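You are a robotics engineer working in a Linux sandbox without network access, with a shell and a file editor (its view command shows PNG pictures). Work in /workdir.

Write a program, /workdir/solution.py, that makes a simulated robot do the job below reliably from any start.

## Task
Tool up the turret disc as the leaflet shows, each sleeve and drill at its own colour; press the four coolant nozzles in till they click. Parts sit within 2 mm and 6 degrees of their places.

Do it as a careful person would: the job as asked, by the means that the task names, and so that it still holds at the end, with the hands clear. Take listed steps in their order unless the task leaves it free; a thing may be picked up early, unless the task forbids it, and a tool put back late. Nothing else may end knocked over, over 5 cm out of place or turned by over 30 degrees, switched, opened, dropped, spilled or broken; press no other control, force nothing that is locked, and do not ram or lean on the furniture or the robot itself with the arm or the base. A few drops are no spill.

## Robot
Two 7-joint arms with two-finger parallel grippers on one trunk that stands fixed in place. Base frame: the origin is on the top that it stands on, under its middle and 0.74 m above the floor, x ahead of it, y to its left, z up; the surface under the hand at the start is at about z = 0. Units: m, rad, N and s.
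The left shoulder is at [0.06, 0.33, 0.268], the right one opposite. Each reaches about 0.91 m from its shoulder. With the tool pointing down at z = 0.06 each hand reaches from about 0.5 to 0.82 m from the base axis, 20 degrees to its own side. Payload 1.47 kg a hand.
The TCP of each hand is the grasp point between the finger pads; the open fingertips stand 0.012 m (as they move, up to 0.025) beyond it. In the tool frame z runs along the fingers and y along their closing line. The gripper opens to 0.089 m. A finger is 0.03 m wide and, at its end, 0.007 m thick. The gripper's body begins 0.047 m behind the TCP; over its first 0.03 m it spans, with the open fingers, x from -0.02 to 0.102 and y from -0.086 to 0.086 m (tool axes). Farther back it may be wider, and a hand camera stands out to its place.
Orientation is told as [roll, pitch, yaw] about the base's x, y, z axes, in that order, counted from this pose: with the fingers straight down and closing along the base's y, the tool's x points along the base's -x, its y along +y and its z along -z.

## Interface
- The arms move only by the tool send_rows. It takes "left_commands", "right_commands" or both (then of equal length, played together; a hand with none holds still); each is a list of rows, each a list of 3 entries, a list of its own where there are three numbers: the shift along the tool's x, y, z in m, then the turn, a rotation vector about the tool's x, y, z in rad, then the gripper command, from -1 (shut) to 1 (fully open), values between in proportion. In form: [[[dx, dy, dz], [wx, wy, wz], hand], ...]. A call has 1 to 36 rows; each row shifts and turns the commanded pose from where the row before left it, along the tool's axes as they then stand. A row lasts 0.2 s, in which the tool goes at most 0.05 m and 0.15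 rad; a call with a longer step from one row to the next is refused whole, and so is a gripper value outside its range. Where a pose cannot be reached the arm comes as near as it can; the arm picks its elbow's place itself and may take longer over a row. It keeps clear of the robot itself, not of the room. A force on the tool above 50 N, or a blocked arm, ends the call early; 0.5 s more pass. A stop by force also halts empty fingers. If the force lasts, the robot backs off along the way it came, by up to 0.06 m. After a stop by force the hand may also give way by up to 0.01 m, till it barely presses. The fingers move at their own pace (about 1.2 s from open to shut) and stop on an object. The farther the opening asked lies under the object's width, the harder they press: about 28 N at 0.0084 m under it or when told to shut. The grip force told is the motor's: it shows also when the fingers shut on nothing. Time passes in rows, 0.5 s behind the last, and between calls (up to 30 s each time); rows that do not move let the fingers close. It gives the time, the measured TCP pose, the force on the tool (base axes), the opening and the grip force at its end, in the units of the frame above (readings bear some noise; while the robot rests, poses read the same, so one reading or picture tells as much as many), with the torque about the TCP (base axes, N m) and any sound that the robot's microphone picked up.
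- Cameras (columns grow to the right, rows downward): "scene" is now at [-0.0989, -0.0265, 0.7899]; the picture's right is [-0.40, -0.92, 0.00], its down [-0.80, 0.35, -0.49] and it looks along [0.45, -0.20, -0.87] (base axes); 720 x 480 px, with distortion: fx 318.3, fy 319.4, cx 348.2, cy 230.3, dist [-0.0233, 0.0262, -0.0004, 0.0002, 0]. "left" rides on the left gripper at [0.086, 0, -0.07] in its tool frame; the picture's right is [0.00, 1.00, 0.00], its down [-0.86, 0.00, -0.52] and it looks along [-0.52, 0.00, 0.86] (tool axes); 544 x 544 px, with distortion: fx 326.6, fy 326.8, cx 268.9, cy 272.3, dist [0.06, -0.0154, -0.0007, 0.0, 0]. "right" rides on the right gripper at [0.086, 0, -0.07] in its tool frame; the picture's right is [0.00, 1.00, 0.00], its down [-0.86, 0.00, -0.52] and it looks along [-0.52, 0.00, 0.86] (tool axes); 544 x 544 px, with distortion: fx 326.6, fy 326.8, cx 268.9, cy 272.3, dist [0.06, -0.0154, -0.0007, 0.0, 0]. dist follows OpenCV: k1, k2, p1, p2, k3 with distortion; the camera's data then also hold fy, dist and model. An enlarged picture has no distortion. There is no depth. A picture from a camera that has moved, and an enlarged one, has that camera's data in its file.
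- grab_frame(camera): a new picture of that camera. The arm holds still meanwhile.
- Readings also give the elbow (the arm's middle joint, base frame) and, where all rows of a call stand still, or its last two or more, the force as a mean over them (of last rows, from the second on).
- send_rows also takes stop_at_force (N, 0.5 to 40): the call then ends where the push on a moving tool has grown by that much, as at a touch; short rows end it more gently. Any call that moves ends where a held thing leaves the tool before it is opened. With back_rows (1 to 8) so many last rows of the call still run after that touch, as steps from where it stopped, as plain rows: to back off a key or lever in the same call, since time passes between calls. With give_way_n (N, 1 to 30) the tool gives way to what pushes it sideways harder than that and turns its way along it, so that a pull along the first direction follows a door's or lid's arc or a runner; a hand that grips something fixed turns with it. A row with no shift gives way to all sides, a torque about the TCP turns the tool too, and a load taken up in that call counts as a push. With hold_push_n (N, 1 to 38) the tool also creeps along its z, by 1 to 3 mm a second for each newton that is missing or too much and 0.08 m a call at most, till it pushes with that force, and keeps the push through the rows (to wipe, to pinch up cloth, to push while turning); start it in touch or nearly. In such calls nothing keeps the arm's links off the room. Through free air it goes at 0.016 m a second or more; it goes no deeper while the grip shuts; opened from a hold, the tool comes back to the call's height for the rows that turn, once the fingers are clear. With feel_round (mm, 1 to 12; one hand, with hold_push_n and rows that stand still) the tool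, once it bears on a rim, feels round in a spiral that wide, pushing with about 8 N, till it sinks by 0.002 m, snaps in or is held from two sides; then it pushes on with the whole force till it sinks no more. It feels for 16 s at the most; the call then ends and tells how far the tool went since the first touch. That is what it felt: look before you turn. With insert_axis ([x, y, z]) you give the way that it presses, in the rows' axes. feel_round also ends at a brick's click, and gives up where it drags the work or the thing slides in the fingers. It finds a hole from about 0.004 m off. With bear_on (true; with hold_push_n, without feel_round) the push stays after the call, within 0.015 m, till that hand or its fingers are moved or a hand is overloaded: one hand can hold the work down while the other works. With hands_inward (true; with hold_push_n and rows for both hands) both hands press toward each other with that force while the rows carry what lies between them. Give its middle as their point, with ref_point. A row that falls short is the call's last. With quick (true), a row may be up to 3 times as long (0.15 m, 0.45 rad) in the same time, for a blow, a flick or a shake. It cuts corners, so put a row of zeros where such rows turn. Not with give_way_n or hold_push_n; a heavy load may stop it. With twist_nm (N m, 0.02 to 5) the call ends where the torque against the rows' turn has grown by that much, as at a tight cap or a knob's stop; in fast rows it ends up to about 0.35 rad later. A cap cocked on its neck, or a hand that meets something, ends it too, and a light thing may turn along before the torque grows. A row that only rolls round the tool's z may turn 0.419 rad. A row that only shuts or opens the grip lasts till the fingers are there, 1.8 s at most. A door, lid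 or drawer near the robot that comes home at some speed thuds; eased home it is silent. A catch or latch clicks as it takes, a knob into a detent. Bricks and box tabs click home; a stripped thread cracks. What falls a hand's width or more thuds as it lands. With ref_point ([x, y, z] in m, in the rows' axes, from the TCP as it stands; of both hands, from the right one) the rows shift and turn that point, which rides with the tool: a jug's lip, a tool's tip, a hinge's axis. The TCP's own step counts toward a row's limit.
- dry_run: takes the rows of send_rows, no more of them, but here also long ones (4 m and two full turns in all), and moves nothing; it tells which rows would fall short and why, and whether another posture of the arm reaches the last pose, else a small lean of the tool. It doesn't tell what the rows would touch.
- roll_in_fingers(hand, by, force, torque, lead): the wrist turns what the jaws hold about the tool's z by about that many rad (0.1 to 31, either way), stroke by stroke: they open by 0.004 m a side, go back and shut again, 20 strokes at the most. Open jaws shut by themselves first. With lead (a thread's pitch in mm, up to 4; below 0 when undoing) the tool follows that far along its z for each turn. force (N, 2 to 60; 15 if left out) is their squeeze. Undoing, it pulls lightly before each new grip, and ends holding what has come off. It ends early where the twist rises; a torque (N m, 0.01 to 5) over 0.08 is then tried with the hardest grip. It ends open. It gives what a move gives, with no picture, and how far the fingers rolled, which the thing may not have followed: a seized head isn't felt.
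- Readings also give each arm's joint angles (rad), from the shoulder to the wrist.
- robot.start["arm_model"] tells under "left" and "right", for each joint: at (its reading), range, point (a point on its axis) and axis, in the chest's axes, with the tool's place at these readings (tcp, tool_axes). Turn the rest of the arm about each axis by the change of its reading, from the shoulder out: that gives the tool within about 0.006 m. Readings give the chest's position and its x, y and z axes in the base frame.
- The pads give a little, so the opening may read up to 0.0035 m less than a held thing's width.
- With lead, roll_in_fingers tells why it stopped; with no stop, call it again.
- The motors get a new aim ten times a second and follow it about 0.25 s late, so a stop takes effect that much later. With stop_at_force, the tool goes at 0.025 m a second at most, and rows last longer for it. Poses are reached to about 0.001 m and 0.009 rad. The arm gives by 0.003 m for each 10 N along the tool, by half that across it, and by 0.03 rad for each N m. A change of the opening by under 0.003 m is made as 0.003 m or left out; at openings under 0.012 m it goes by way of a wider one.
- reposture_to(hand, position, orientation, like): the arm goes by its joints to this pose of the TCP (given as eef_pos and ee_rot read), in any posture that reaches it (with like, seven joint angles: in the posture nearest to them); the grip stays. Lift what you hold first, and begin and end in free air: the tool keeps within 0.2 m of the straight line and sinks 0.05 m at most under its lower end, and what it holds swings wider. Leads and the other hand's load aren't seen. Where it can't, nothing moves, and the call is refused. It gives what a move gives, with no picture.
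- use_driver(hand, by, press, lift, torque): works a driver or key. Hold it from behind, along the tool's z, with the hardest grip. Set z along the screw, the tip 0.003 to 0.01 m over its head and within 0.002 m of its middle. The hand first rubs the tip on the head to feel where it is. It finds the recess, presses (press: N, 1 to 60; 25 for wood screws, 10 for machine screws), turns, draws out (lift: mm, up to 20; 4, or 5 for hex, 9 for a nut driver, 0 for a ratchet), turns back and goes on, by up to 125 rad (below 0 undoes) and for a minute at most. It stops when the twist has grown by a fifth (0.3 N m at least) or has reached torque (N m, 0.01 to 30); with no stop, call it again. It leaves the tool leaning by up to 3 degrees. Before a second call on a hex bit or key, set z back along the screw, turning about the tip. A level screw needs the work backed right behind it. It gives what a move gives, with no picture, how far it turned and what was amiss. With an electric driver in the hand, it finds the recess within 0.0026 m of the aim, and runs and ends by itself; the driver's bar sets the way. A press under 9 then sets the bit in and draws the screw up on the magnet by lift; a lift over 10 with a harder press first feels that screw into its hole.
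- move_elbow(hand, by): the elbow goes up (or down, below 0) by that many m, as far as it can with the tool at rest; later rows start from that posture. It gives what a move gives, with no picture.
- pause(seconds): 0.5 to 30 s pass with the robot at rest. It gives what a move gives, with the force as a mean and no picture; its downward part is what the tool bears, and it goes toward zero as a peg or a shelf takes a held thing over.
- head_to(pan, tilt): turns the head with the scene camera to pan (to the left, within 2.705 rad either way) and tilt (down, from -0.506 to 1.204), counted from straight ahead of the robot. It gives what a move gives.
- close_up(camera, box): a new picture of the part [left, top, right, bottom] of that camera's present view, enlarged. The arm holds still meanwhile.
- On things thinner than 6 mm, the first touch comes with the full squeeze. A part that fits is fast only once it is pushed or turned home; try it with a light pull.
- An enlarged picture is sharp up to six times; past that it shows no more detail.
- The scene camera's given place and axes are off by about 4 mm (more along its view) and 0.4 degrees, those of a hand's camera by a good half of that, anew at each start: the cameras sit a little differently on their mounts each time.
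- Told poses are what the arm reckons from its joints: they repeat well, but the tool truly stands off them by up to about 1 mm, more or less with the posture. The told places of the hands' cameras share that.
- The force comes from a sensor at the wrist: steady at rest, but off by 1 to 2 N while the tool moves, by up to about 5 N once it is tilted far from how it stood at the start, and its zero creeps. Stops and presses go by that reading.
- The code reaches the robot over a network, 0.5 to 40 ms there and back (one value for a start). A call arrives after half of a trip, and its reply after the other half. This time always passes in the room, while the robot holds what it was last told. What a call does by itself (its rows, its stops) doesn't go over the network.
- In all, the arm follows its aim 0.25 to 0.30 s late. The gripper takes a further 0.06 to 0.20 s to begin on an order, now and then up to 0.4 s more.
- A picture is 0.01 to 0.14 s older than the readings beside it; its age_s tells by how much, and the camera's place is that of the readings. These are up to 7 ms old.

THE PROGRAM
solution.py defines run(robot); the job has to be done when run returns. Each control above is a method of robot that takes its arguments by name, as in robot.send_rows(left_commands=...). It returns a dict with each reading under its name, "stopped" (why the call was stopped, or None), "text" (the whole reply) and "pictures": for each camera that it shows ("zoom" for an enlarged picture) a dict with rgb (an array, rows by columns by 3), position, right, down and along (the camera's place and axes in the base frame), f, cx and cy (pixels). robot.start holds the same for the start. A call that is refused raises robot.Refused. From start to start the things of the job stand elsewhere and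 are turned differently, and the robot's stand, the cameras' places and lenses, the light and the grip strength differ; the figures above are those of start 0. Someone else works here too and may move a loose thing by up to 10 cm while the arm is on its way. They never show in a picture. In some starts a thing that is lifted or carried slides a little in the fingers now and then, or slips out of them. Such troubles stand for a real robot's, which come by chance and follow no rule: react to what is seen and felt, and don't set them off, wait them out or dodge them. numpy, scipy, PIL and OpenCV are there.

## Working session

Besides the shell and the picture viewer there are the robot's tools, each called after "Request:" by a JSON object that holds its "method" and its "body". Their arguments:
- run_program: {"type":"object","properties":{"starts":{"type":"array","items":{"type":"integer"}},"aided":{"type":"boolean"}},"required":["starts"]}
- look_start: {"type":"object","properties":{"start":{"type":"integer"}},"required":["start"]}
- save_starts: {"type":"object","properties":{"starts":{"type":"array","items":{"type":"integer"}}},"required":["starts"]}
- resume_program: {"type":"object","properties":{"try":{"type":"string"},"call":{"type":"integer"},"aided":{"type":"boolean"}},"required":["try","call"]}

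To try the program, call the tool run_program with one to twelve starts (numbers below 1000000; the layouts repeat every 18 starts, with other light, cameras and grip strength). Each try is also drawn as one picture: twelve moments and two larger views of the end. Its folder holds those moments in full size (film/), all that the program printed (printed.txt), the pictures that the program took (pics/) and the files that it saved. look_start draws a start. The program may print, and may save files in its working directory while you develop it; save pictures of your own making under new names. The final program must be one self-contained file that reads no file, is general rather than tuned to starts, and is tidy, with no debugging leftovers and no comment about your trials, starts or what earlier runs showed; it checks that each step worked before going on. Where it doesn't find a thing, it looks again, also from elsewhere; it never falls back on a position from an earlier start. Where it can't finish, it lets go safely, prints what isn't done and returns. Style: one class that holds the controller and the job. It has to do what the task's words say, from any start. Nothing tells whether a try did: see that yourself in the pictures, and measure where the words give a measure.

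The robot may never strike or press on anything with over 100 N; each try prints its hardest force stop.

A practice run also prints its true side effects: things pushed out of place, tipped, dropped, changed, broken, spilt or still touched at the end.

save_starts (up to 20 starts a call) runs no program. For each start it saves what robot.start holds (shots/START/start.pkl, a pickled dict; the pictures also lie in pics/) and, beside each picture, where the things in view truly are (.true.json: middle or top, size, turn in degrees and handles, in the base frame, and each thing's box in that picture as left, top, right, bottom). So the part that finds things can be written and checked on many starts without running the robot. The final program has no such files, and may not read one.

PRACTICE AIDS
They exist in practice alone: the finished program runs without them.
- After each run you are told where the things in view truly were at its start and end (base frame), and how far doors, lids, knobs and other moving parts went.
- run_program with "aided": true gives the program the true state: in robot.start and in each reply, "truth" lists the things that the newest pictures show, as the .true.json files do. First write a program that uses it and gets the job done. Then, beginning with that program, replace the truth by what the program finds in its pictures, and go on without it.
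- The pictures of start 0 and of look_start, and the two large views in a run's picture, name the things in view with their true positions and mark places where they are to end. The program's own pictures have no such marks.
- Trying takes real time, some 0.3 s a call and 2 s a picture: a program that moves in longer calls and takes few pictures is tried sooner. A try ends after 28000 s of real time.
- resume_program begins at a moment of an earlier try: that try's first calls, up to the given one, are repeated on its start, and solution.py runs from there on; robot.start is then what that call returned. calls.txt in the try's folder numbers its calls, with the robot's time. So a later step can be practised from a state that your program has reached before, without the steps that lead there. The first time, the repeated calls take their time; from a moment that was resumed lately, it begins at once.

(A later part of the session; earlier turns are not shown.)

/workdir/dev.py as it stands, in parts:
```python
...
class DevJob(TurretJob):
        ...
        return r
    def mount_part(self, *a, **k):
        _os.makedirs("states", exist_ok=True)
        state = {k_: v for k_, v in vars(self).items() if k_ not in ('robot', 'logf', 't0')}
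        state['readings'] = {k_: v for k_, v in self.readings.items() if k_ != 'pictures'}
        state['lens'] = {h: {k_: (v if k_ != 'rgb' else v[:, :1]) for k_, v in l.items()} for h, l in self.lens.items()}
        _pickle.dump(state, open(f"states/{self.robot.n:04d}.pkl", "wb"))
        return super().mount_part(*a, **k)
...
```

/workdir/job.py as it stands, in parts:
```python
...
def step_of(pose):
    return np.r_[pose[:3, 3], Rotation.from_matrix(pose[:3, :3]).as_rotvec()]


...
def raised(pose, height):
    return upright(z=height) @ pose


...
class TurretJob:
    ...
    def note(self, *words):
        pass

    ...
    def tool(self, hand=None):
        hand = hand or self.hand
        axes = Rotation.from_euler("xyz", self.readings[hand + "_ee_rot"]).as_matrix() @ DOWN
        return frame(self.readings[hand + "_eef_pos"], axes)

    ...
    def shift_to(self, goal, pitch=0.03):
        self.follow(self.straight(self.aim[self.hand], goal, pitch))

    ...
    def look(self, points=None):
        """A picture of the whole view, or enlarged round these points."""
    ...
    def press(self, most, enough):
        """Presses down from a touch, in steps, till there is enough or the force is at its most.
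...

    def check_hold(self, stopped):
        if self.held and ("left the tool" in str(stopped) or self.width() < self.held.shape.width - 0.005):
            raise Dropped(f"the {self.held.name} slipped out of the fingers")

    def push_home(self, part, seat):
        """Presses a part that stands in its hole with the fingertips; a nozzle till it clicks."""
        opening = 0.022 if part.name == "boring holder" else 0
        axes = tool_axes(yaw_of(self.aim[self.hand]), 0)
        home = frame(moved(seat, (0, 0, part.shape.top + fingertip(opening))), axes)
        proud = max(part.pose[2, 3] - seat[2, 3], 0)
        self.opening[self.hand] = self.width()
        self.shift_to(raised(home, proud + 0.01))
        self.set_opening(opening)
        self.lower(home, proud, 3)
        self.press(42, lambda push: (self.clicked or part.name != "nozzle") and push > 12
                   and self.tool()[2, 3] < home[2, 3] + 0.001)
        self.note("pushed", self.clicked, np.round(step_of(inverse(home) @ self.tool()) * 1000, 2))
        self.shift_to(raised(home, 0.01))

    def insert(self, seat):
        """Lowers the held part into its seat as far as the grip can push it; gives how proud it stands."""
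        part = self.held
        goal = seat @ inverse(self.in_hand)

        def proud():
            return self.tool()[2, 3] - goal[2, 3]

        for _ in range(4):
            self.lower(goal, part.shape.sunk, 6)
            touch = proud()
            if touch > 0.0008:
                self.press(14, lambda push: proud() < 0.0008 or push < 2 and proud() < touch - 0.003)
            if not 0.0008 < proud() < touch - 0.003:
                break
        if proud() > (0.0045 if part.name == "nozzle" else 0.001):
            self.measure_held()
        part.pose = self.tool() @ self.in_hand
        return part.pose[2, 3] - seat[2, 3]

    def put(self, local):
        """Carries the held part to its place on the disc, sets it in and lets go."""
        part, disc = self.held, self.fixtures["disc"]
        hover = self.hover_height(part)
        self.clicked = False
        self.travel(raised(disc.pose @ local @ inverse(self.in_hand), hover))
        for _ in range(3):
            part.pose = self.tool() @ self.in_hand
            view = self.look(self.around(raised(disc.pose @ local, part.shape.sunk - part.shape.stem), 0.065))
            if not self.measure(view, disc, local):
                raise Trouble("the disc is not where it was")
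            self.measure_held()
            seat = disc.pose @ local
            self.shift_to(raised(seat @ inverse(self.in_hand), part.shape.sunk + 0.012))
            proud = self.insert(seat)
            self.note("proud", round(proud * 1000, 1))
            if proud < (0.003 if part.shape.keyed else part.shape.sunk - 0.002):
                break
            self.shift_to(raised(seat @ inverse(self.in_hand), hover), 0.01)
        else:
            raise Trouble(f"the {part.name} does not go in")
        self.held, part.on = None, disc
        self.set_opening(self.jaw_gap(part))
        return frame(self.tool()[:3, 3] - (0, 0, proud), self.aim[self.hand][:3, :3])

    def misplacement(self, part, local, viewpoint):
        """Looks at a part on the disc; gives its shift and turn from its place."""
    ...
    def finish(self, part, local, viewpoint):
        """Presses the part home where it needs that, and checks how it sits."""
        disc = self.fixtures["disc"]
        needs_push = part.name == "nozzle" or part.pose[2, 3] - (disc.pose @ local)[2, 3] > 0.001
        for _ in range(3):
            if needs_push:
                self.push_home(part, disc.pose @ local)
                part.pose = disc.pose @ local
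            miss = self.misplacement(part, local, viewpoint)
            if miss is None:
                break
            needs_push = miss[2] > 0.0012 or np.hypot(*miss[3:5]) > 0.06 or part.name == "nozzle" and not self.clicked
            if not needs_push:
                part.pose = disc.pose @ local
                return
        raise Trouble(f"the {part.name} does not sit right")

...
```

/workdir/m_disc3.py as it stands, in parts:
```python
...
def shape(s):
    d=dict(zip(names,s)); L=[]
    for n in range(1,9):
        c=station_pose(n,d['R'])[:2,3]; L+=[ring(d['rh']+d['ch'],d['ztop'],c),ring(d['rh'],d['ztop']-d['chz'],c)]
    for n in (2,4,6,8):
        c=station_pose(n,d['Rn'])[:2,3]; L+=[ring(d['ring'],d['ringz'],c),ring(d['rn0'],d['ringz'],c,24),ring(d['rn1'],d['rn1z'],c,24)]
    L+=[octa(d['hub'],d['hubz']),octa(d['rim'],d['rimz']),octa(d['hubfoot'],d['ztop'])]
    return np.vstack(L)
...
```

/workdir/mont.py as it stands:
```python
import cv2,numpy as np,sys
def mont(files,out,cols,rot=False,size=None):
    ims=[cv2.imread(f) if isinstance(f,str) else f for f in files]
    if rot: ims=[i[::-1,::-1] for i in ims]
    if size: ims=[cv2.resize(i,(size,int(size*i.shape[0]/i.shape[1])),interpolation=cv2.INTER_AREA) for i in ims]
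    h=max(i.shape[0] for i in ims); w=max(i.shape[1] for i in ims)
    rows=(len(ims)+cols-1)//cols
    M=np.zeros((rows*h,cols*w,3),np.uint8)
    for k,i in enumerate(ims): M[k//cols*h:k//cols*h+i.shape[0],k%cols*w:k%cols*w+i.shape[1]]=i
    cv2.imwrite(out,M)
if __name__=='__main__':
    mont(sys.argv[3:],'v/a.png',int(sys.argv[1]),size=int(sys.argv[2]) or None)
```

View /workdir/v/a.png

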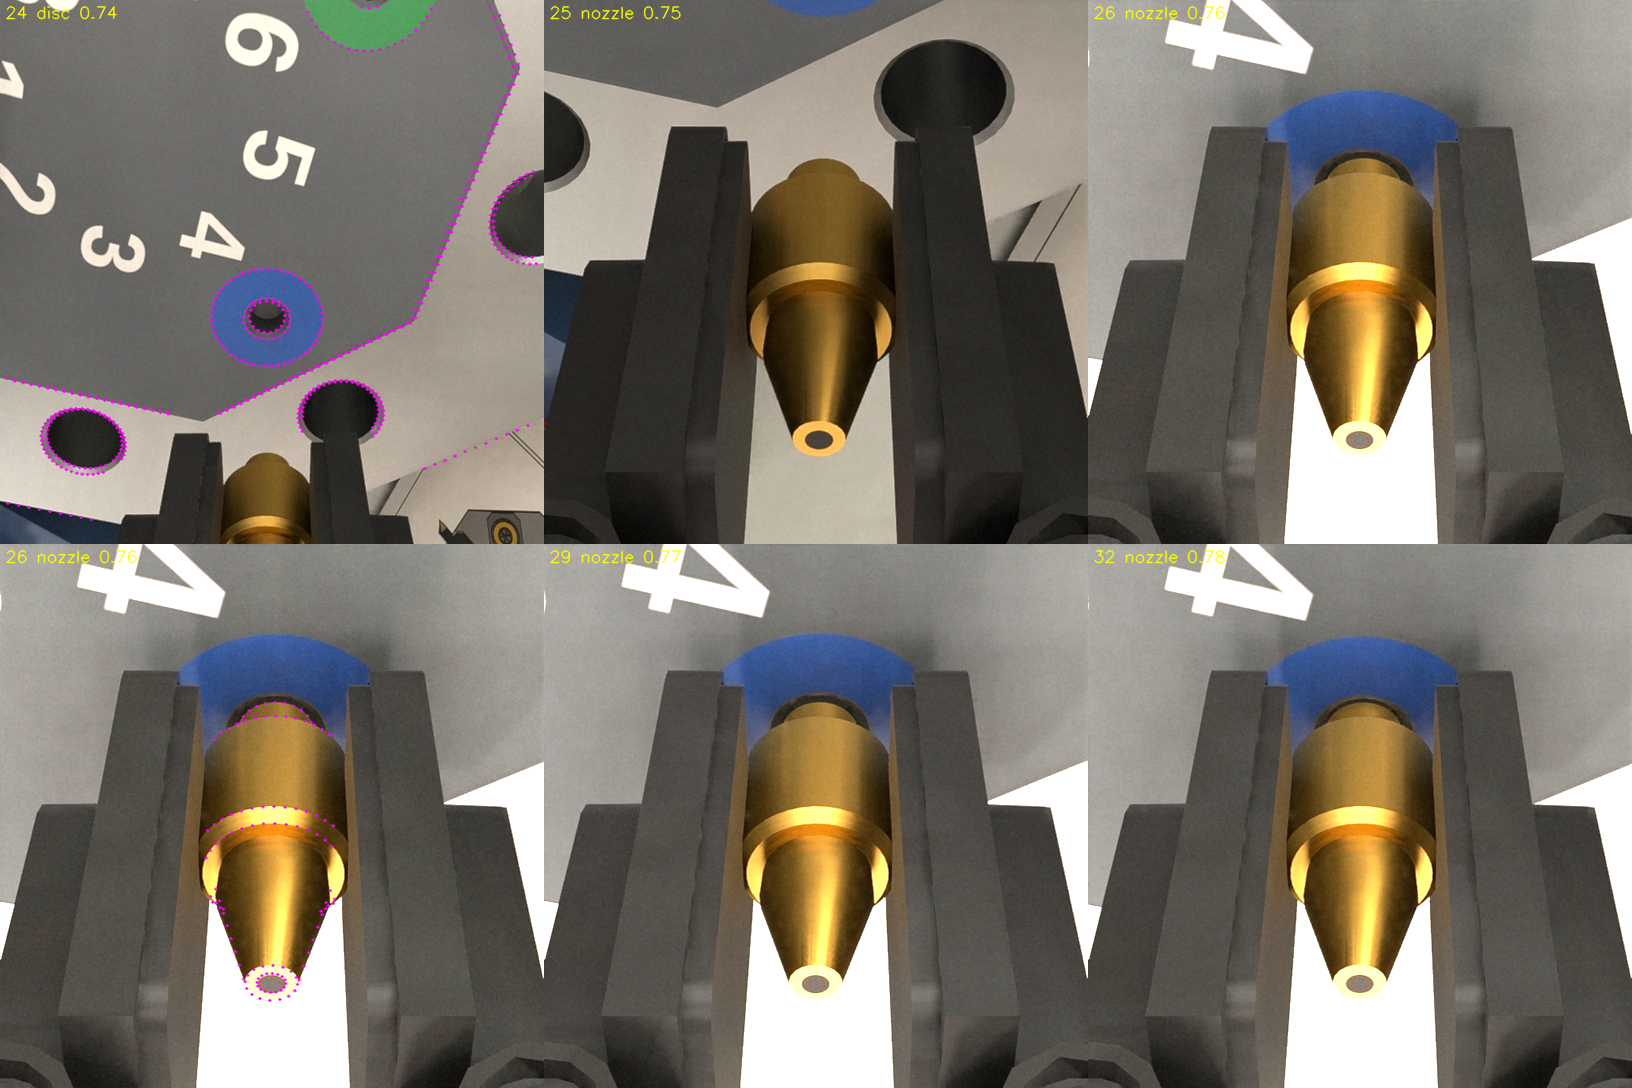

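```bash
cd /workdir && ./lg 020_start0 | tail -62 | cut -c1-170; ./lg 020_start5 | tail -32 | cut -c1-170
```

```text
[594s c455 v91] lower stopped in row 16 (r [-0.2 -0.3  0.7] [ 0.29  0.07  0.74 -0.75  1.78 -2.37]
[594s c455 v91] proud -0.7
[596s c458 v92] fit disc 1217 0.8 [ 0.02  0.06  0.14 -1.38  1.44 -3.02]
[596s c458 v92] fit yellow drill 137 0.96 [-0.08 -0.68  1.1   2.71 -0.17 -0.  ]
[596s c458 v92] sits 0.96 [-0.1 -0.7  1.1  2.7 -0.2 -0. ]
[596s c459 v92] ===== blue drill right [0.95 0.56 0.1  1.97 0.  ] [ 0.13  0.36  0.17  2.23 -0.  ]
[600s c462 v93] fit block 303 0.97 [ 0.13  0.18 -0.2   0.81 -1.38  0.39]
[600s c462 v93] fit blue drill 120 0.93 [-0.09 -0.07  0.   -0.   -0.   -0.  ]
[604s c464 v93] down None [-0.1 -0.1  0.3] [ 0.29 -0.13 -0.38  0.    3.   -0.48]
[606s c465 v93] shut 0.0119 28.1 [-0.2 -0.4  0.3] [ 0.32 -0.03 -0.28 -2.    3.   -0.48]
[612s c469 v94] fit disc 1226 0.73 [-0.05  0.15 -0.47  8.52 -4.37  0.77]
[612s c470 v95] fit blue drill 168 0.98 [0.13 0.06 0.19 0.28 0.07 0.  ]
[612s c470 v95] held 0.98 [-0.1 -0.1 -0.2 -0.2 -0.2 -0. ]
[617s c472 v95] lower stopped in row 15 (r [-0.6 -0.2  0.9] [ 0.5  -0.41  0.04  4.28 -2.93  3.07]
[617s c472 v95] proud -0.0
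[620s c475 v96] fit disc 2134 0.71 [ 0.11 -0.23  0.54  0.57 -2.97 -0.33]
[620s c475 v96] fit blue drill 110 0.92 [-0.03 -0.57  0.46  2.47  1.67 -0.  ]
[620s c475 v96] sits 0.92 [-0.  -0.6  0.5  2.5  1.7  0. ]
[620s c476 v96] ===== green drill right [1.18 0.43 0.11 2.26 0.  ] [ 0.46  0.4   0.18  2.42 -0.  ]
[625s c479 v97] fit block 242 0.93 [-0.11  0.22 -0.08  0.5  -0.21 -0.19]
[625s c479 v97] fit green drill 132 0.86 [-0.03 -0.02  0.    0.   -0.   -0.  ]
[628s c481 v97] down None [-0.3 -0.3  0.5] [-0.2   0.25  0.18  2.    2.   -0.26]
[630s c482 v97] shut 0.014 28.1 [-0.3 -0.3  0.4] [-0.14  0.38  0.28 -0.    2.   -0.25]
[635s c486 v98] fit disc 1186 0.72 [-0.31 -0.16 -0.59  5.98  4.15  1.52]
[635s c487 v99] fit green drill 213 0.95 [ 1.63  0.12 -2.59  1.59 -9.81  0.01]
[635s c487 v99] held 0.95 [ 0.  -0.8  2.6  9.8 -1.6  0. ]
[640s c489 v99] lower stopped in row 16 (r [-0.5 -0.5  0.7] [ 0.84 -0.21 -1.52 -0.41 -3.81 -0.55]
[642s c490 v99] press [-0.4 -0.1  0.3] [1.8 0.2 3.1] False
[642s c491 v99] press [-0.3  0.   0.3] [0.5 0.  7.3] False
[643s c492 v99] press [-0.6 -0.1  0.3] [ 0.9  0.  10.5] False
[644s c493 v99] press [-0.3  0.   0.3] [ 0.2 -0.2 14.2] False
[646s c495 v100] fit green drill 124 0.96 [ 0.65  0.08 -1.09 -0.15 -8.67  0.  ]
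[646s c495 v100] held 0.96 [-0.1  0.   1.1  8.7  0.1  0. ]
[646s c495 v100] proud 3.0
[651s c499 v100] lower stopped in row 7 (ri [-0.3 -0.3  1.2] [ 0.22 -0.33 -0.94  4.    0.    1.6 ]
[652s c500 v100] press [-0.8 -0.5 -0.1] [ 0.1 -0.1  3.1] False
[653s c501 v100] press [-0.7 -0.5 -0.2] [ 0.1 -0.2  6.4] False
[654s c502 v100] press [-0.4 -0.6 -0.2] [-0.3  0.   9.8] False
[655s c503 v100] press [ 0.8 -0.4 -0.4] [-0.4 -0.1 14.8] False
[656s c504 v100] pushed False [ 0.67  0.17 -0.84  0.   -2.    1.6 ]
[658s c507 v101] fit disc 1603 0.75 [ 0.05  0.67  0.43 -7.15 -0.38 -2.11]
[658s c507 v101] fit green drill 126 0.9 [ 0.01 -0.31  2.57  5.19 -1.39 -0.  ]
[658s c507 v101] sits 0.9 [ 0.  -0.3  2.6  5.2 -1.4 -0. ]
[663s c510 v101] lower stopped in row 7 (ri [-0.3  0.   0.8] [ 0.47  0.04 -0.41  0.    0.    1.44]
[664s c511 v101] press [-0.6 -0.1 -0.1] [ 0.1 -0.1  3.4] False
[665s c512 v101] press [-0.1  0.  -0.2] [-0.2 -0.5  6.7] False
[666s c513 v101] press [-0.1 -0.2 -0.3] [-0.3 -0.2  9.9] False
[667s c514 v101] press [ 0.2  0.  -0.4] [-0.3 -0.4 13.2] False
[668s c515 v101] pushed False [ 0.49  0.14 -0.31  0.    0.    1.44]
[670s c518 v102] fit disc 1601 0.77 [-0.15 -0.17  0.3  -6.99  1.54 -1.9 ]
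[670s c518 v102] fit green drill 126 0.91 [ 0.06 -0.29  2.38  4.74  0.28 -0.  ]
[670s c518 v102] sits 0.91 [ 0.1 -0.3  2.4  4.7  0.3 -0. ]
[675s c521 v102] lower stopped in row 7 (ri [-0.3  0.   1.2] [ 0.42 -0.03 -0.21  1.   -0.   -0.36]
[676s c522 v102] press [-0.9 -0.1 -0.1] [ 0.4 -0.1  2.7] False
[677s c523 v102] press [-0.6 -0.1 -0.2] [0. 0. 6.] False
[678s c524 v102] press [-0.4  0.  -0.3] [-0.1 -0.1  9.2] False
[678s c525 v102] press [ 0.   0.2 -0.4] [-0.2  0.  12.5] False
[680s c526 v102] pushed False [-0.13  0.22 -0.01  2.   -0.   -0.36]
[682s c529 v103] fit disc 1601 0.77 [-0.01 -0.13  0.02 -7.27  0.83 -2.39]
[682s c529 v103] fit green drill 126 0.9 [ 0.05 -0.29  2.46  5.47 -0.12 -0.  ]
[682s c529 v103] sits 0.9 [ 0.  -0.3  2.5  5.5 -0.1 -0. ]
[682s c529 v103] real time 874.5261220932007 cpu 40.353104639
[664s c497 v98] press [-0.3 -0.7 -0.2] [-1.1 -0.8 14.7] False
[665s c499 v99] fit green drill 124 0.93 [ 0.5   0.08 -0.66 -0.38 -3.72 -0.  ]
[665s c499 v99] held 0.93 [-0.1 -0.2  0.7  3.7  0.4  0. ]
[665s c499 v99] proud 2.1
[670s c503 v99] lower stopped in row 7 (ri [1.2 0.5 0.9] [ 0.01 -0.6  -0.26  2.   -0.   -1.84]
[671s c504 v99] press [-0.8 -0.1 -0.2] [-0.2  0.2  2.6] False
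[672s c505 v99] press [-0.2 -0.1 -0.3] [-0.1  0.1  6.2] False
[673s c506 v99] press [-0.5  0.2 -0.5] [-0.2 -0.3  9.1] False
[674s c507 v99] press [-0.6  0.4 -0.5] [-0.5 -0.3 12.6] False
[676s c508 v99] pushed False [-0.63 -0.1  -0.26  2.   -0.   -1.84]
[678s c511 v100] fit disc 1648 0.75 [ 0.12  0.25 -0.15  2.71 -2.24 -1.55]
[678s c511 v100] fit green drill 124 0.88 [-0.14 -0.53  1.52  8.79 -2.13 -0.  ]
[678s c511 v100] sits 0.88 [-0.1 -0.5  1.5  8.8 -2.1 -0. ]
[683s c514 v100] lower stopped in row 7 (ri [1.  0.2 0.8] [-0.02 -0.62 -0.41  0.    0.   -1.66]
[684s c515 v100] press [-0.7 -0.2 -0.2] [0.  0.3 3. ] False
[685s c516 v100] press [-0.4  0.3 -0.3] [0.1 0.  6. ] False
[686s c517 v100] press [-0.1  0.1 -0.3] [-0.1  0.3  9.2] False
[687s c518 v100] press [-0.4 -0.1 -0.4] [ 0.1  0.2 12.3] False
[688s c519 v100] pushed False [-0.3   0.37 -0.31  2.   -0.   -0.66]
[690s c522 v101] fit disc 1652 0.74 [ 0.17 -0.05 -0.13  3.5  -1.9  -1.9 ]
[690s c522 v101] fit green drill 124 0.9 [-0.1  -0.5   1.43  8.7  -0.92 -0.  ]
[690s c522 v101] sits 0.9 [-0.1 -0.5  1.4  8.7 -0.9 -0. ]
[695s c525 v101] lower stopped in row 7 (ri [1.2 0.2 0.6] [ 0.49 -0.03 -0.44  2.    0.    0.14]
[696s c526 v101] press [-0.2  0.6  0.1] [0.1 0.  3.3] False
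[697s c527 v101] press [-0.5  0.  -0.1] [0.4 0.1 6.1] False
[698s c528 v101] press [-0.1 -0.2 -0.2] [0.1 0.  9.3] False
[699s c529 v101] press [ 0.4  0.6 -0.3] [-0.1 -0.2 14.1] False
[700s c530 v101] pushed False [-0.08 -1.02 -0.54  2.   -0.   -1.86]
[702s c533 v102] fit disc 1610 0.74 [-0.33 -0.07  0.07  2.89 -0.14 -1.11]
[702s c533 v102] fit green drill 125 0.93 [-0.13 -0.5   1.76  9.76 -0.54 -0.  ]
[702s c533 v102] sits 0.93 [-0.1 -0.5  1.8  9.8 -0.5 -0. ]
[702s c533 v102] real time 908.2536628246307 cpu 41.417043052
```

```bash
cd /workdir && python3 show.py 020_start0 97_1 99_0 100_0 101_1 95_0 96_1; grep -n "held\|sits" runs/020_start0/log.txt runs/020_start5/log.txt | cut -c1-150 | awk '{$1="";print}' | tail -90 | paste - - | cut -c1-200 | tail -60
```

```text
 c55 v17] held 0.77 [-0.1 0.1 -0.9 -4.5 -4.9 -0. ]	 c78 v18] sits 0.88 [-0.1 0.1 0.2 -0.1 -1.8 -0. ]
 c90 v21] held 0.75 [ 0.1 0. -0. -1.7 -2. 0. ]	 c112 v22] sits 0.83 [ 0. -0. 0.1 5.9 2.5 0. ]
 c124 v25] held 0.75 [-0.2 0.2 0.4 -1.1 -1.6 -0. ]	 c132 v26] held 0.84 [-0.2 0.1 0.1 5.9 10.7 0. ]
 c135 v28] held 0.8 [ 0.1 -0. -0.1 0.1 0.6 0. ]	 c159 v29] sits 0.9 [-0. 0. 0.1 2.2 -2.3 -0. ]
 c171 v32] held 0.8 [-0.2 0.1 -0.2 -0.8 -2.1 -0. ]	 c193 v33] sits 0.93 [ -0.2 -0. 0.6 18.8 -10.7 0. ]
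 c208 v37] held 0.83 [ 0. -0. 0.3 2. -1. 0. ]	 c227 v38] sits 0.86 [-0.2 0.3 -0.1 -3.7 0.8 -0. ]
 c242 v42] held 0.82 [ 0.8 0.1 -1.4 0.4 -3.6 -2.9]	 c247 v43] sits 0.86 [ 0.4 -0.2 -0.4 -3.5 3.8 -5.6]
 c259 v46] held 0.7 [ 0.5 -0. 0.5 -0.2 -12.6 -1.1]	 c264 v47] sits 0.79 [ 0.2 0.2 -0.3 1.3 -15.3 -0.6]
 c276 v50] held 0.86 [ 0.8 0. -0.8 0.8 5.8 -1.1]	 c285 v51] sits 0.88 [ 0.5 -0.1 -1.3 0.9 11.8 -3. ]
 c297 v54] held 0.89 [ 0.2 0.1 0.4 1.1 5.9 -3.2]	 c302 v55] sits 0.85 [-0.5 0.1 1.1 -1.3 1.5 -4.1]
 c314 v58] held 0.91 [-0.1 -0.1 0.7 0.2 0.2 2.8]	 c319 v59] sits 0.88 [-0.4 -0.1 0.1 0.3 2.9 -3.8]
 c331 v62] held 0.91 [-0.5 -0.3 0.1 -0.6 3.5 0.8]	 c336 v63] sits 0.9 [-0.1 -0.1 -0.5 0.5 3.6 3.1]
 c348 v66] held 0.89 [ -0.5 -0.1 -0.1 0.4 2. -10. ]	 c353 v67] sits 0.84 [-0.1 -0.1 -0.1 -0.2 3.7 8. ]
 c365 v70] held 0.89 [-0.1 -0.4 -0. -1.4 0.5 -0. ]	 c370 v71] sits 0.84 [ 0.3 0. 0.2 0.2 2.3 -0. ]
 c382 v74] held 0.93 [ 0.1 0.1 0.5 -1.1 0.1 -0. ]	 c387 v75] sits 0.89 [ 0.2 0.4 0.2 -0.3 1.1 0. ]
 c399 v78] held 0.93 [-0.1 -0.2 0.2 -2.6 2.2 -0. ]	 c404 v79] sits 0.87 [ 0.3 -0.5 0. 1. 2.6 -0. ]
 c416 v82] held 0.93 [ 0. -0.1 0.2 -2.1 1. -0. ]	 c421 v83] sits 0.85 [ 0.4 0.3 0.6 -1.3 2.1 -0. ]
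 c436 v87] held 0.99 [ 0.1 -0.2 0.6 7.1 -0.5 -0. ]	 c441 v88] sits 0.85 [ 0.3 -0.4 0.1 3.6 3. 0. ]
 c453 v91] held 0.93 [ 0.1 0. 0.3 1.2 -2.3 0. ]	 c458 v92] sits 0.96 [-0.1 -0.7 1.1 2.7 -0.2 -0. ]
 c470 v95] held 0.98 [-0.1 -0.1 -0.2 -0.2 -0.2 -0. ]	 c475 v96] sits 0.92 [-0. -0.6 0.5 2.5 1.7 0. ]
 c487 v99] held 0.95 [ 0. -0.8 2.6 9.8 -1.6 0. ]	 c495 v100] held 0.96 [-0.1 0. 1.1 8.7 0.1 0. ]
 c507 v101] sits 0.9 [ 0. -0.3 2.6 5.2 -1.4 -0. ]	 c518 v102] sits 0.91 [ 0.1 -0.3 2.4 4.7 0.3 -0. ]
 c529 v103] sits 0.9 [ 0. -0.3 2.5 5.5 -0.1 -0. ]	 c55 v17] held 0.74 [-0.3 -0. 0.2 0.1 -3.8 0. ]
 c76 v18] sits 0.9 [-0.2 -0. 0.5 0.8 -3.7 0. ]	 c88 v21] held 0.75 [-0.1 -0. 0.2 -0.3 -8.9 0. ]
 c110 v22] sits 0.83 [-0.2 -0. 0.4 -1. -3.9 -0. ]	 c122 v25] held 0.71 [-0.3 -0. 0.1 0.2 -3. 0. ]
 c144 v26] sits 0.87 [-0.2 -0. 0.4 -0.9 -3.6 -0. ]	 c156 v29] held 0.72 [ 0. -0. -0.6 0.7 -3.3 0. ]
 c177 v30] sits 0.87 [-0.3 -0. 0.5 5.5 -2.6 0. ]	 c192 v34] held 0.88 [-0. 0.5 1.1 2.8 -0.5 -0. ]
 c213 v35] held 0.85 [ 0. 0.1 -2.3 -3.9 -0.1 0. ]	 c216 v36] sits 0.9 [ 0.1 0.3 0.2 -6.5 0.1 0. ]
 c231 v40] held 0.76 [ 0.6 0. -0.3 -1.5 -6. -3.2]	 c236 v41] sits 0.87 [-0.5 0.3 -0.8 -1.3 -4.5 -4.4]
 c248 v44] held 0.74 [ 0.4 0.1 0.6 -0.5 -8.2 0.6]	 c253 v45] sits 0.74 [ 0.2 -0. -0.5 0.9 -10.8 -4. ]
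 c265 v48] held 0.67 [-0.6 -0.1 0. 2.8 24.2 0.2]	 c270 v49] sits 0.85 [ 0.8 0.3 -1.5 1.2 -0.6 1. ]
 c282 v52] held 0.89 [ 0.7 -0. 0.4 -0.8 0.6 -6.1]	 c287 v53] sits 0.85 [-0.6 -0.2 0.6 0.6 3.5 -6.8]
 c299 v56] held 0.85 [ 0.1 -0. 0.6 -1.8 2.3 11.2]	 c304 v57] sits 0.85 [ -0.2 0.1 -0.6 -0.3 4.5 -13.3]
 c316 v60] held 0.93 [-0. 0.1 0.1 2.9 -5.6 -4.7]	 c321 v61] sits 0.84 [-0.3 -0.3 -0.4 0.4 1.4 7.6]
 c333 v64] held 0.96 [-0.4 0.3 -3.3 7.5 15.4 56.8]	 c338 v65] sits 0.88 [ 0.1 0.5 -0.3 -2.7 3.5 1.7]
 c350 v68] held 0.93 [-0.2 -0.1 -0.2 0.7 -0.6 -0. ]	 c359 v69] sits 0.9 [ 0.5 0.4 1.5 -1.9 2.4 0. ]
 c370 v70] sits 0.91 [ 0.2 0.2 0.7 -1. 1.2 0. ]	 c382 v73] held 0.96 [-0.1 0. 0.6 -1.6 5.3 -0. ]
 c391 v74] sits 0.91 [ 0.3 -0.2 0.6 0.7 -0.5 0. ]	 c403 v77] held 0.93 [ 0.3 0. 0.4 -0.8 -0.4 0. ]
 c408 v78] sits 0.88 [ 0.3 0.3 0.7 -1.1 1. 0. ]	 c420 v81] held 0.94 [-0.2 0. 0.4 -0.7 -0.3 -0. ]
 c425 v82] sits 0.9 [ 0.3 -0.2 -0.1 -2.8 -0.2 -0. ]	 c440 v86] held 0.99 [ 0.2 0.4 0.8 7.8 -0.4 -0. ]
 c445 v87] sits 0.81 [ 0.1 -0.4 0. 3.5 3. -0. ]	 c457 v90] held 0.98 [ 0.1 0.5 0.3 2.8 0.9 -0. ]
 c462 v91] sits 0.91 [-0.1 -0.8 0.4 -3.2 0.1 0. ]	 c474 v94] held 0.91 [ 0. 0.7 -0.1 4.9 -1.2 0. ]
 c479 v95] sits 0.86 [-0.1 -0.5 -0.3 -3.6 -1.1 -0. ]	 c491 v98] held 0.94 [ 0.2 -0.3 1.5 7.3 1.6 -0. ]
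 c499 v99] held 0.93 [-0.1 -0.2 0.7 3.7 0.4 0. ]	 c511 v100] sits 0.88 [-0.1 -0.5 1.5 8.8 -2.1 -0. ]
 c522 v101] sits 0.9 [-0.1 -0.5 1.4 8.7 -0.9 -0. ]	 c533 v102] sits 0.93 [-0.1 -0.5 1.8 9.8 -0.5 -0. ]
```

View /workdir/v/a.png

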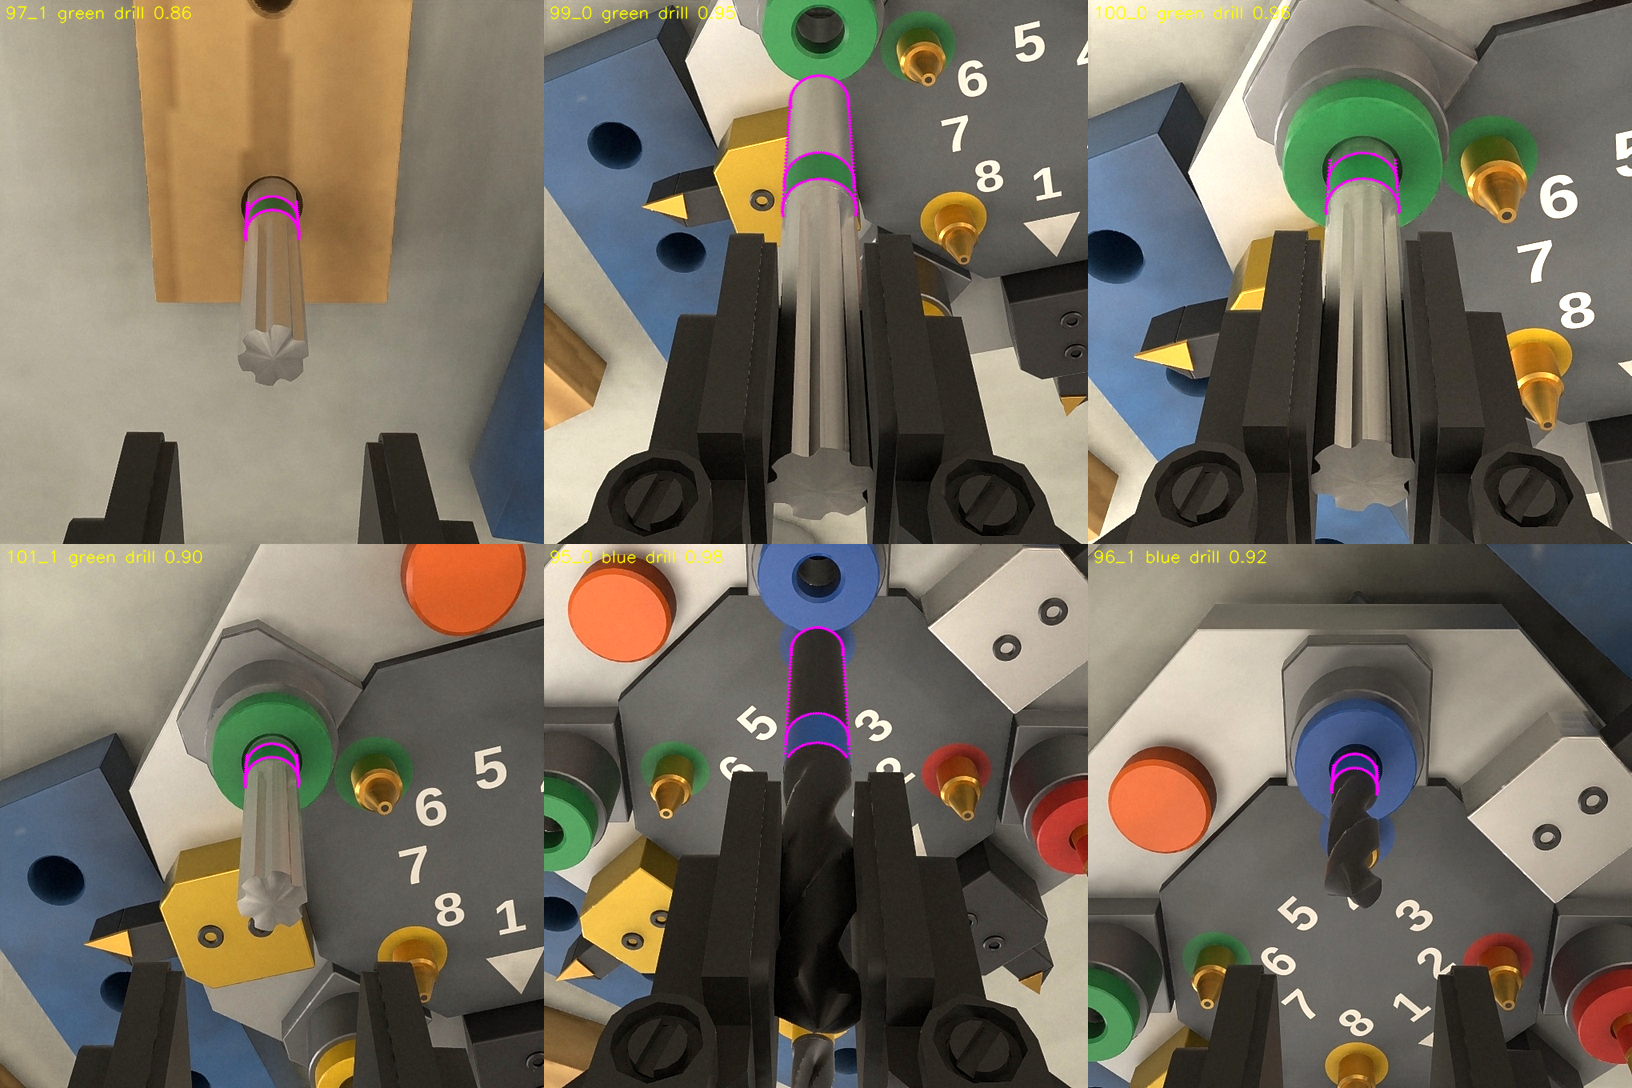

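```bash
cd /workdir && cat runs/020_start0/printed.txt | head -30; grep -n "force" runs/020_start0/replies.txt | grep -v stop_at_force | cut -c1-420 | head; grep -n -A22 "===== stopper" runs/020_start0/log.txt | cut -c1-160;  grep -n -A24 "===== black" runs/020_start0/log.txt | cut -c1-160
```

```text
Not done: the green drill does not sit right
87:108 send_rows right {'right_commands': 2} 148.5 [0.3133, -0.1827, 0.1285] [0.003, -0.009, -0.262] F [-0.4, 0.0, 1.2] w 0.0 21.8 j [0.4, -0.48, 0.136, 2.801, 0.084, 0.812, -2.416] stopped in row 2 (right hand): the force on the tool passed its limit at 50 N (the readings are from after the stop); the commanded pose is now the measured one ['heard: snap', 'stops so far: 1, the hardest at 50 N', 'stopped in row 2 (ri
127:155 send_rows right {'right_commands': 2} 198.9 [0.3875, -0.2577, 0.1283] [0.018, -0.01, -0.782] F [-0.8, -0.6, 1.7] w 0.0 23.2 j [0.201, -0.318, 0.017, 2.679, 0.009, 0.759, -2.149] stopped in row 2 (right hand): the force on the tool passed its limit at 50 N (the readings are from after the stop); the commanded pose is now the measured one ['heard: snap', 'stops so far: 2, the hardest at 50 N', 'stopped in row 2
153:[243s c197 v34] ===== stopper right [-0.16  0.37  0.07  3.41  0.  ] [0.28 0.4  0.1  2.86 0.  ]
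154-[248s c200 v35] fit orange carrier 382 0.82 [ 0.21 -0.28 -0.09 -4.22 -0.01 -0.08]
155-[248s c200 v35] fit stopper 185 0.85 [ 0.   0.1  0.  -0.  -0.  -0. ]
156-[251s c202 v35] down None [ 0.1 -0.3  0. ] [ 0.34  0.47  0.   -4.   -2.    2.76]
157-[253s c203 v35] shut 0.0339 28.3 [-0.2 -0.4  0.3] [ 0.44  0.48 -0.1  -4.   -2.    2.76]
158-[257s c207 v36] fit disc 307 0.75 [ 0.12 -0.35  0.26 -0.23 -0.36 -0.58]
159-[257s c208 v37] fit stopper 172 0.83 [-0.02  0.04 -0.27 -0.96  1.99  0.  ]
160-[257s c208 v37] held 0.83 [ 0.  -0.   0.3  2.  -1.   0. ]
161-[260s c210 v37] lower stopped in row 7 (ri [-0.7 -0.3  1.1] [  0.38  -0.08 -19.46   3.04   1.99   0.22]
162-[261s c211 v37] press [-0.2 -0.1 -0.1] [1.5 0.9 2.3] False
163-[262s c212 v37] press [-0.4 -0.1 -1.6] [1.  0.7 3.3] False
164-[263s c213 v37] press [-0.1 -0.4 -2.6] [-0.8  0.5  8. ] False
165-[264s c214 v37] press [-0.4  0.  -4.2] [-0.2 -0.3  8.2] False
166-[265s c215 v37] press [-0.3  0.1 -4.5] [-1.8 -0.7 11.8] False
167-[266s c216 v37] press [-0.3 -0.2 -5.8] [-1.9  0.5 13.4] False
168-[267s c217 v37] press [-0.4 -0.2 -6.9] [-0.6  0.1 13.5] False
169-[268s c218 v37] press [-0.5  0.  -9.5] [-0.6 -0.1 13.4] False
170-[269s c219 v37] press [ -0.6   0.1 -11.5] [-0.8 -0.1 13.4] False
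171-[270s c220 v37] press [ -0.4   0.2 -13.6] [-0.9 -0.4 13.7] False
172-[271s c221 v37] press [ -0.4  -0.1 -16.1] [-0.7 -0.6 13.8] False
173-[272s c222 v37] press [ -0.3   0.1 -18.3] [-0.3 -0.6 13.4] False
174-[273s c223 v37] press [ -0.2   0.  -19.4] [-1.7 -0.7 16.2] False
175-[274s c224 v37] proud 0.1
206:[330s c265 v47] ===== black holder right [-0.29  0.25  0.07  5.11  0.  ] [ 0.51  0.23  0.1   2.63 -0.  ]
207-[336s c268 v48] fit orange carrier 594 0.67 [ 0.18  0.22 -0.16 -1.92 -1.36 -0.14]
208-[336s c268 v48] fit black holder 250 0.68 [-0.08  0.22 -0.   -0.   -0.   -1.26]
209-[340s c270 v48] down None [0.3 0.2 2.4] [-0.27  0.27  0.01 -2.    0.    1.15]
210-[342s c271 v48] shut 0.0458 27.6 [1.4 0.1 1.5] [-0.27  0.27 -0.49 -2.    0.    1.15]
211-[348s c275 v49] fit disc 706 0.9 [ 0.16  0.55  0.18 -0.43  0.12 -0.95]
212-[348s c276 v50] fit black holder 229 0.86 [-0.82  0.04  0.8  -0.83  5.82  1.14]
213-[348s c276 v50] held 0.86 [ 0.8  0.  -0.8  0.8  5.8 -1.1]
214-[351s c278 v50] lower stopped in row 8 (ri [ 0.2 -0.1 -4.9] [ -0.28  -0.07 -31.09   1.15   0.82  -4.22]
215-[352s c279 v50] press [-0.9 -0.2 -2.6] [ 1.   0.3 -0.2] False
216-[353s c280 v50] press [-0.8 -0.2 -4. ] [0.8 0.4 0.4] False
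217-[357s c282 v50] lower stopped in row 10 (r [ 0.3 -0.2 -4.8] [-0.69  0.2   0.41  1.15  0.82 -4.22]
218-[357s c282 v50] proud -0.4
219-[360s c285 v51] fit disc 693 0.7 [-0.1  -0.23 -0.06 -0.54  1.56 -1.89]
220-[360s c285 v51] fit black holder 212 0.88 [ 0.51 -0.12 -1.3   0.91 11.76 -3.01]
221-[360s c285 v51] sits 0.88 [ 0.5 -0.1 -1.3  0.9 11.8 -3. ]
222-[360s c286 v51] ===== boring holder right [ 0.75  0.41  0.08  0.95 -0.  ] [ 0.2   0.23  0.11  3.73 -0.  ]
223-[364s c289 v52] fit gold carrier 459 0.87 [ 0.25  0.17 -0.32  1.23  1.52  4.97]
224-[364s c289 v52] fit boring holder 362 0.84 [ 0.06 -0.05  0.   -0.   -0.   -0.41]
225-[367s c291 v52] down None [-0.1 -0.2  0.4] [ 1.06 -0.13 -0.27 -1.99 -3.    5.67]
226-[369s c292 v52] shut 0.0388 27.6 [1.  0.1 0.4] [ 0.6  -0.39 -0.27 -2.   -2.    2.68]
227-[376s c296 v53] fit disc 539 0.79 [ 0.01  0.03 -0.27 -0.72  0.93  0.69]
228-[376s c297 v54] fit boring holder 328 0.89 [-0.33  0.04 -0.45 -1.04  5.94  3.2 ]
229-[376s c297 v54] held 0.89 [ 0.2  0.1  0.4  1.1  5.9 -3.2]
230-[381s c299 v54] lower stopped in row 15 (r [-0.1 -0.1 -2.3] [-0.73  0.09  0.01 -3.03 -0.07  0.71]
```

```bash
cd /workdir && python3 - <<'E'
s=open('job.py').read()
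s=s.replace("""                self.press(14, lambda push: proud() < 0.0008 or push < 2 and proud() < touch - 0.003)
""","""                self.press(16 if part.name == "nozzle" else 14,
                           lambda push: proud() < 0.0008 or push < 2 and proud() < touch - 0.003)
""")
s=s.replace("""            if proud < (0.003 if part.shape.keyed else part.shape.sunk - 0.002):""",
"""            if proud < (0.003 if part.shape.keyed else 0.0066 if part.name == "nozzle" else part.shape.sunk - 0.002):""")
s=s.replace("""        self.note("pushed", self.clicked, np.round(step_of(inverse(home) @ self.tool()) * 1000, 2))
        self.shift_to(raised(home, 0.01))
""","""        self.note("pushed", self.clicked, np.round(step_of(inverse(home) @ self.tool()) * 1000, 2))
        proud = self.tool()[2, 3] - home[2, 3]
        self.shift_to(raised(home, max(proud, 0) + 0.01))
        return proud < 0.0013 and (self.clicked or part.name != "nozzle")
""")
s=s.replace("""            if needs_push:
                self.push_home(part, disc.pose @ local)
                part.pose = disc.pose @ local
            miss = self.misplacement(part, local, viewpoint)
            if miss is None:
                break
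            needs_push = miss[2] > 0.0012 or np.hypot(*miss[3:5]) > 0.06 or part.name == "nozzle" and not self.clicked
""","""            felt_home = needs_push and self.push_home(part, disc.pose @ local)
            if felt_home:
                part.pose = disc.pose @ local
            miss = self.misplacement(part, local, viewpoint)
            if miss is None:
                break
            needs_push = (needs_push and not felt_home or miss[2] > (0.004 if felt_home else 0.0012)
                          or np.hypot(*miss[3:5]) > 0.06)
""")
open('job.py','w').write(s)
s=open('dev.py').read()
s=s.replace("""    def mount_part(self, *a, **k):
""","""    def check_hold(self, stopped):
        try: super().check_hold(stopped)
        except Dropped:
            self.note("DROP", self.held.name, "tool", self.tool()[:3, 3], "home", (self.held.home.pose @ self.held.slot)[:3, 3], stopped)
            print("DROP", self.held.name, np.round(self.tool()[:3, 3] - (self.held.home.pose @ self.held.slot)[:3, 3], 3))
            self.look()
            raise
    def mount_part(self, *a, **k):
""")
open('dev.py','w').write(s)
E
./build; nproc; free -g | head -2; df -h /workdir | tail -1; du -sh runs/020_start0
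```

```text
2
               total        used        free      shared  buff/cache   available
Mem:               3           0           3           0           0           3
/dev/vda        252G  2.0G   80G   3% /
62M	runs/020_start0
```

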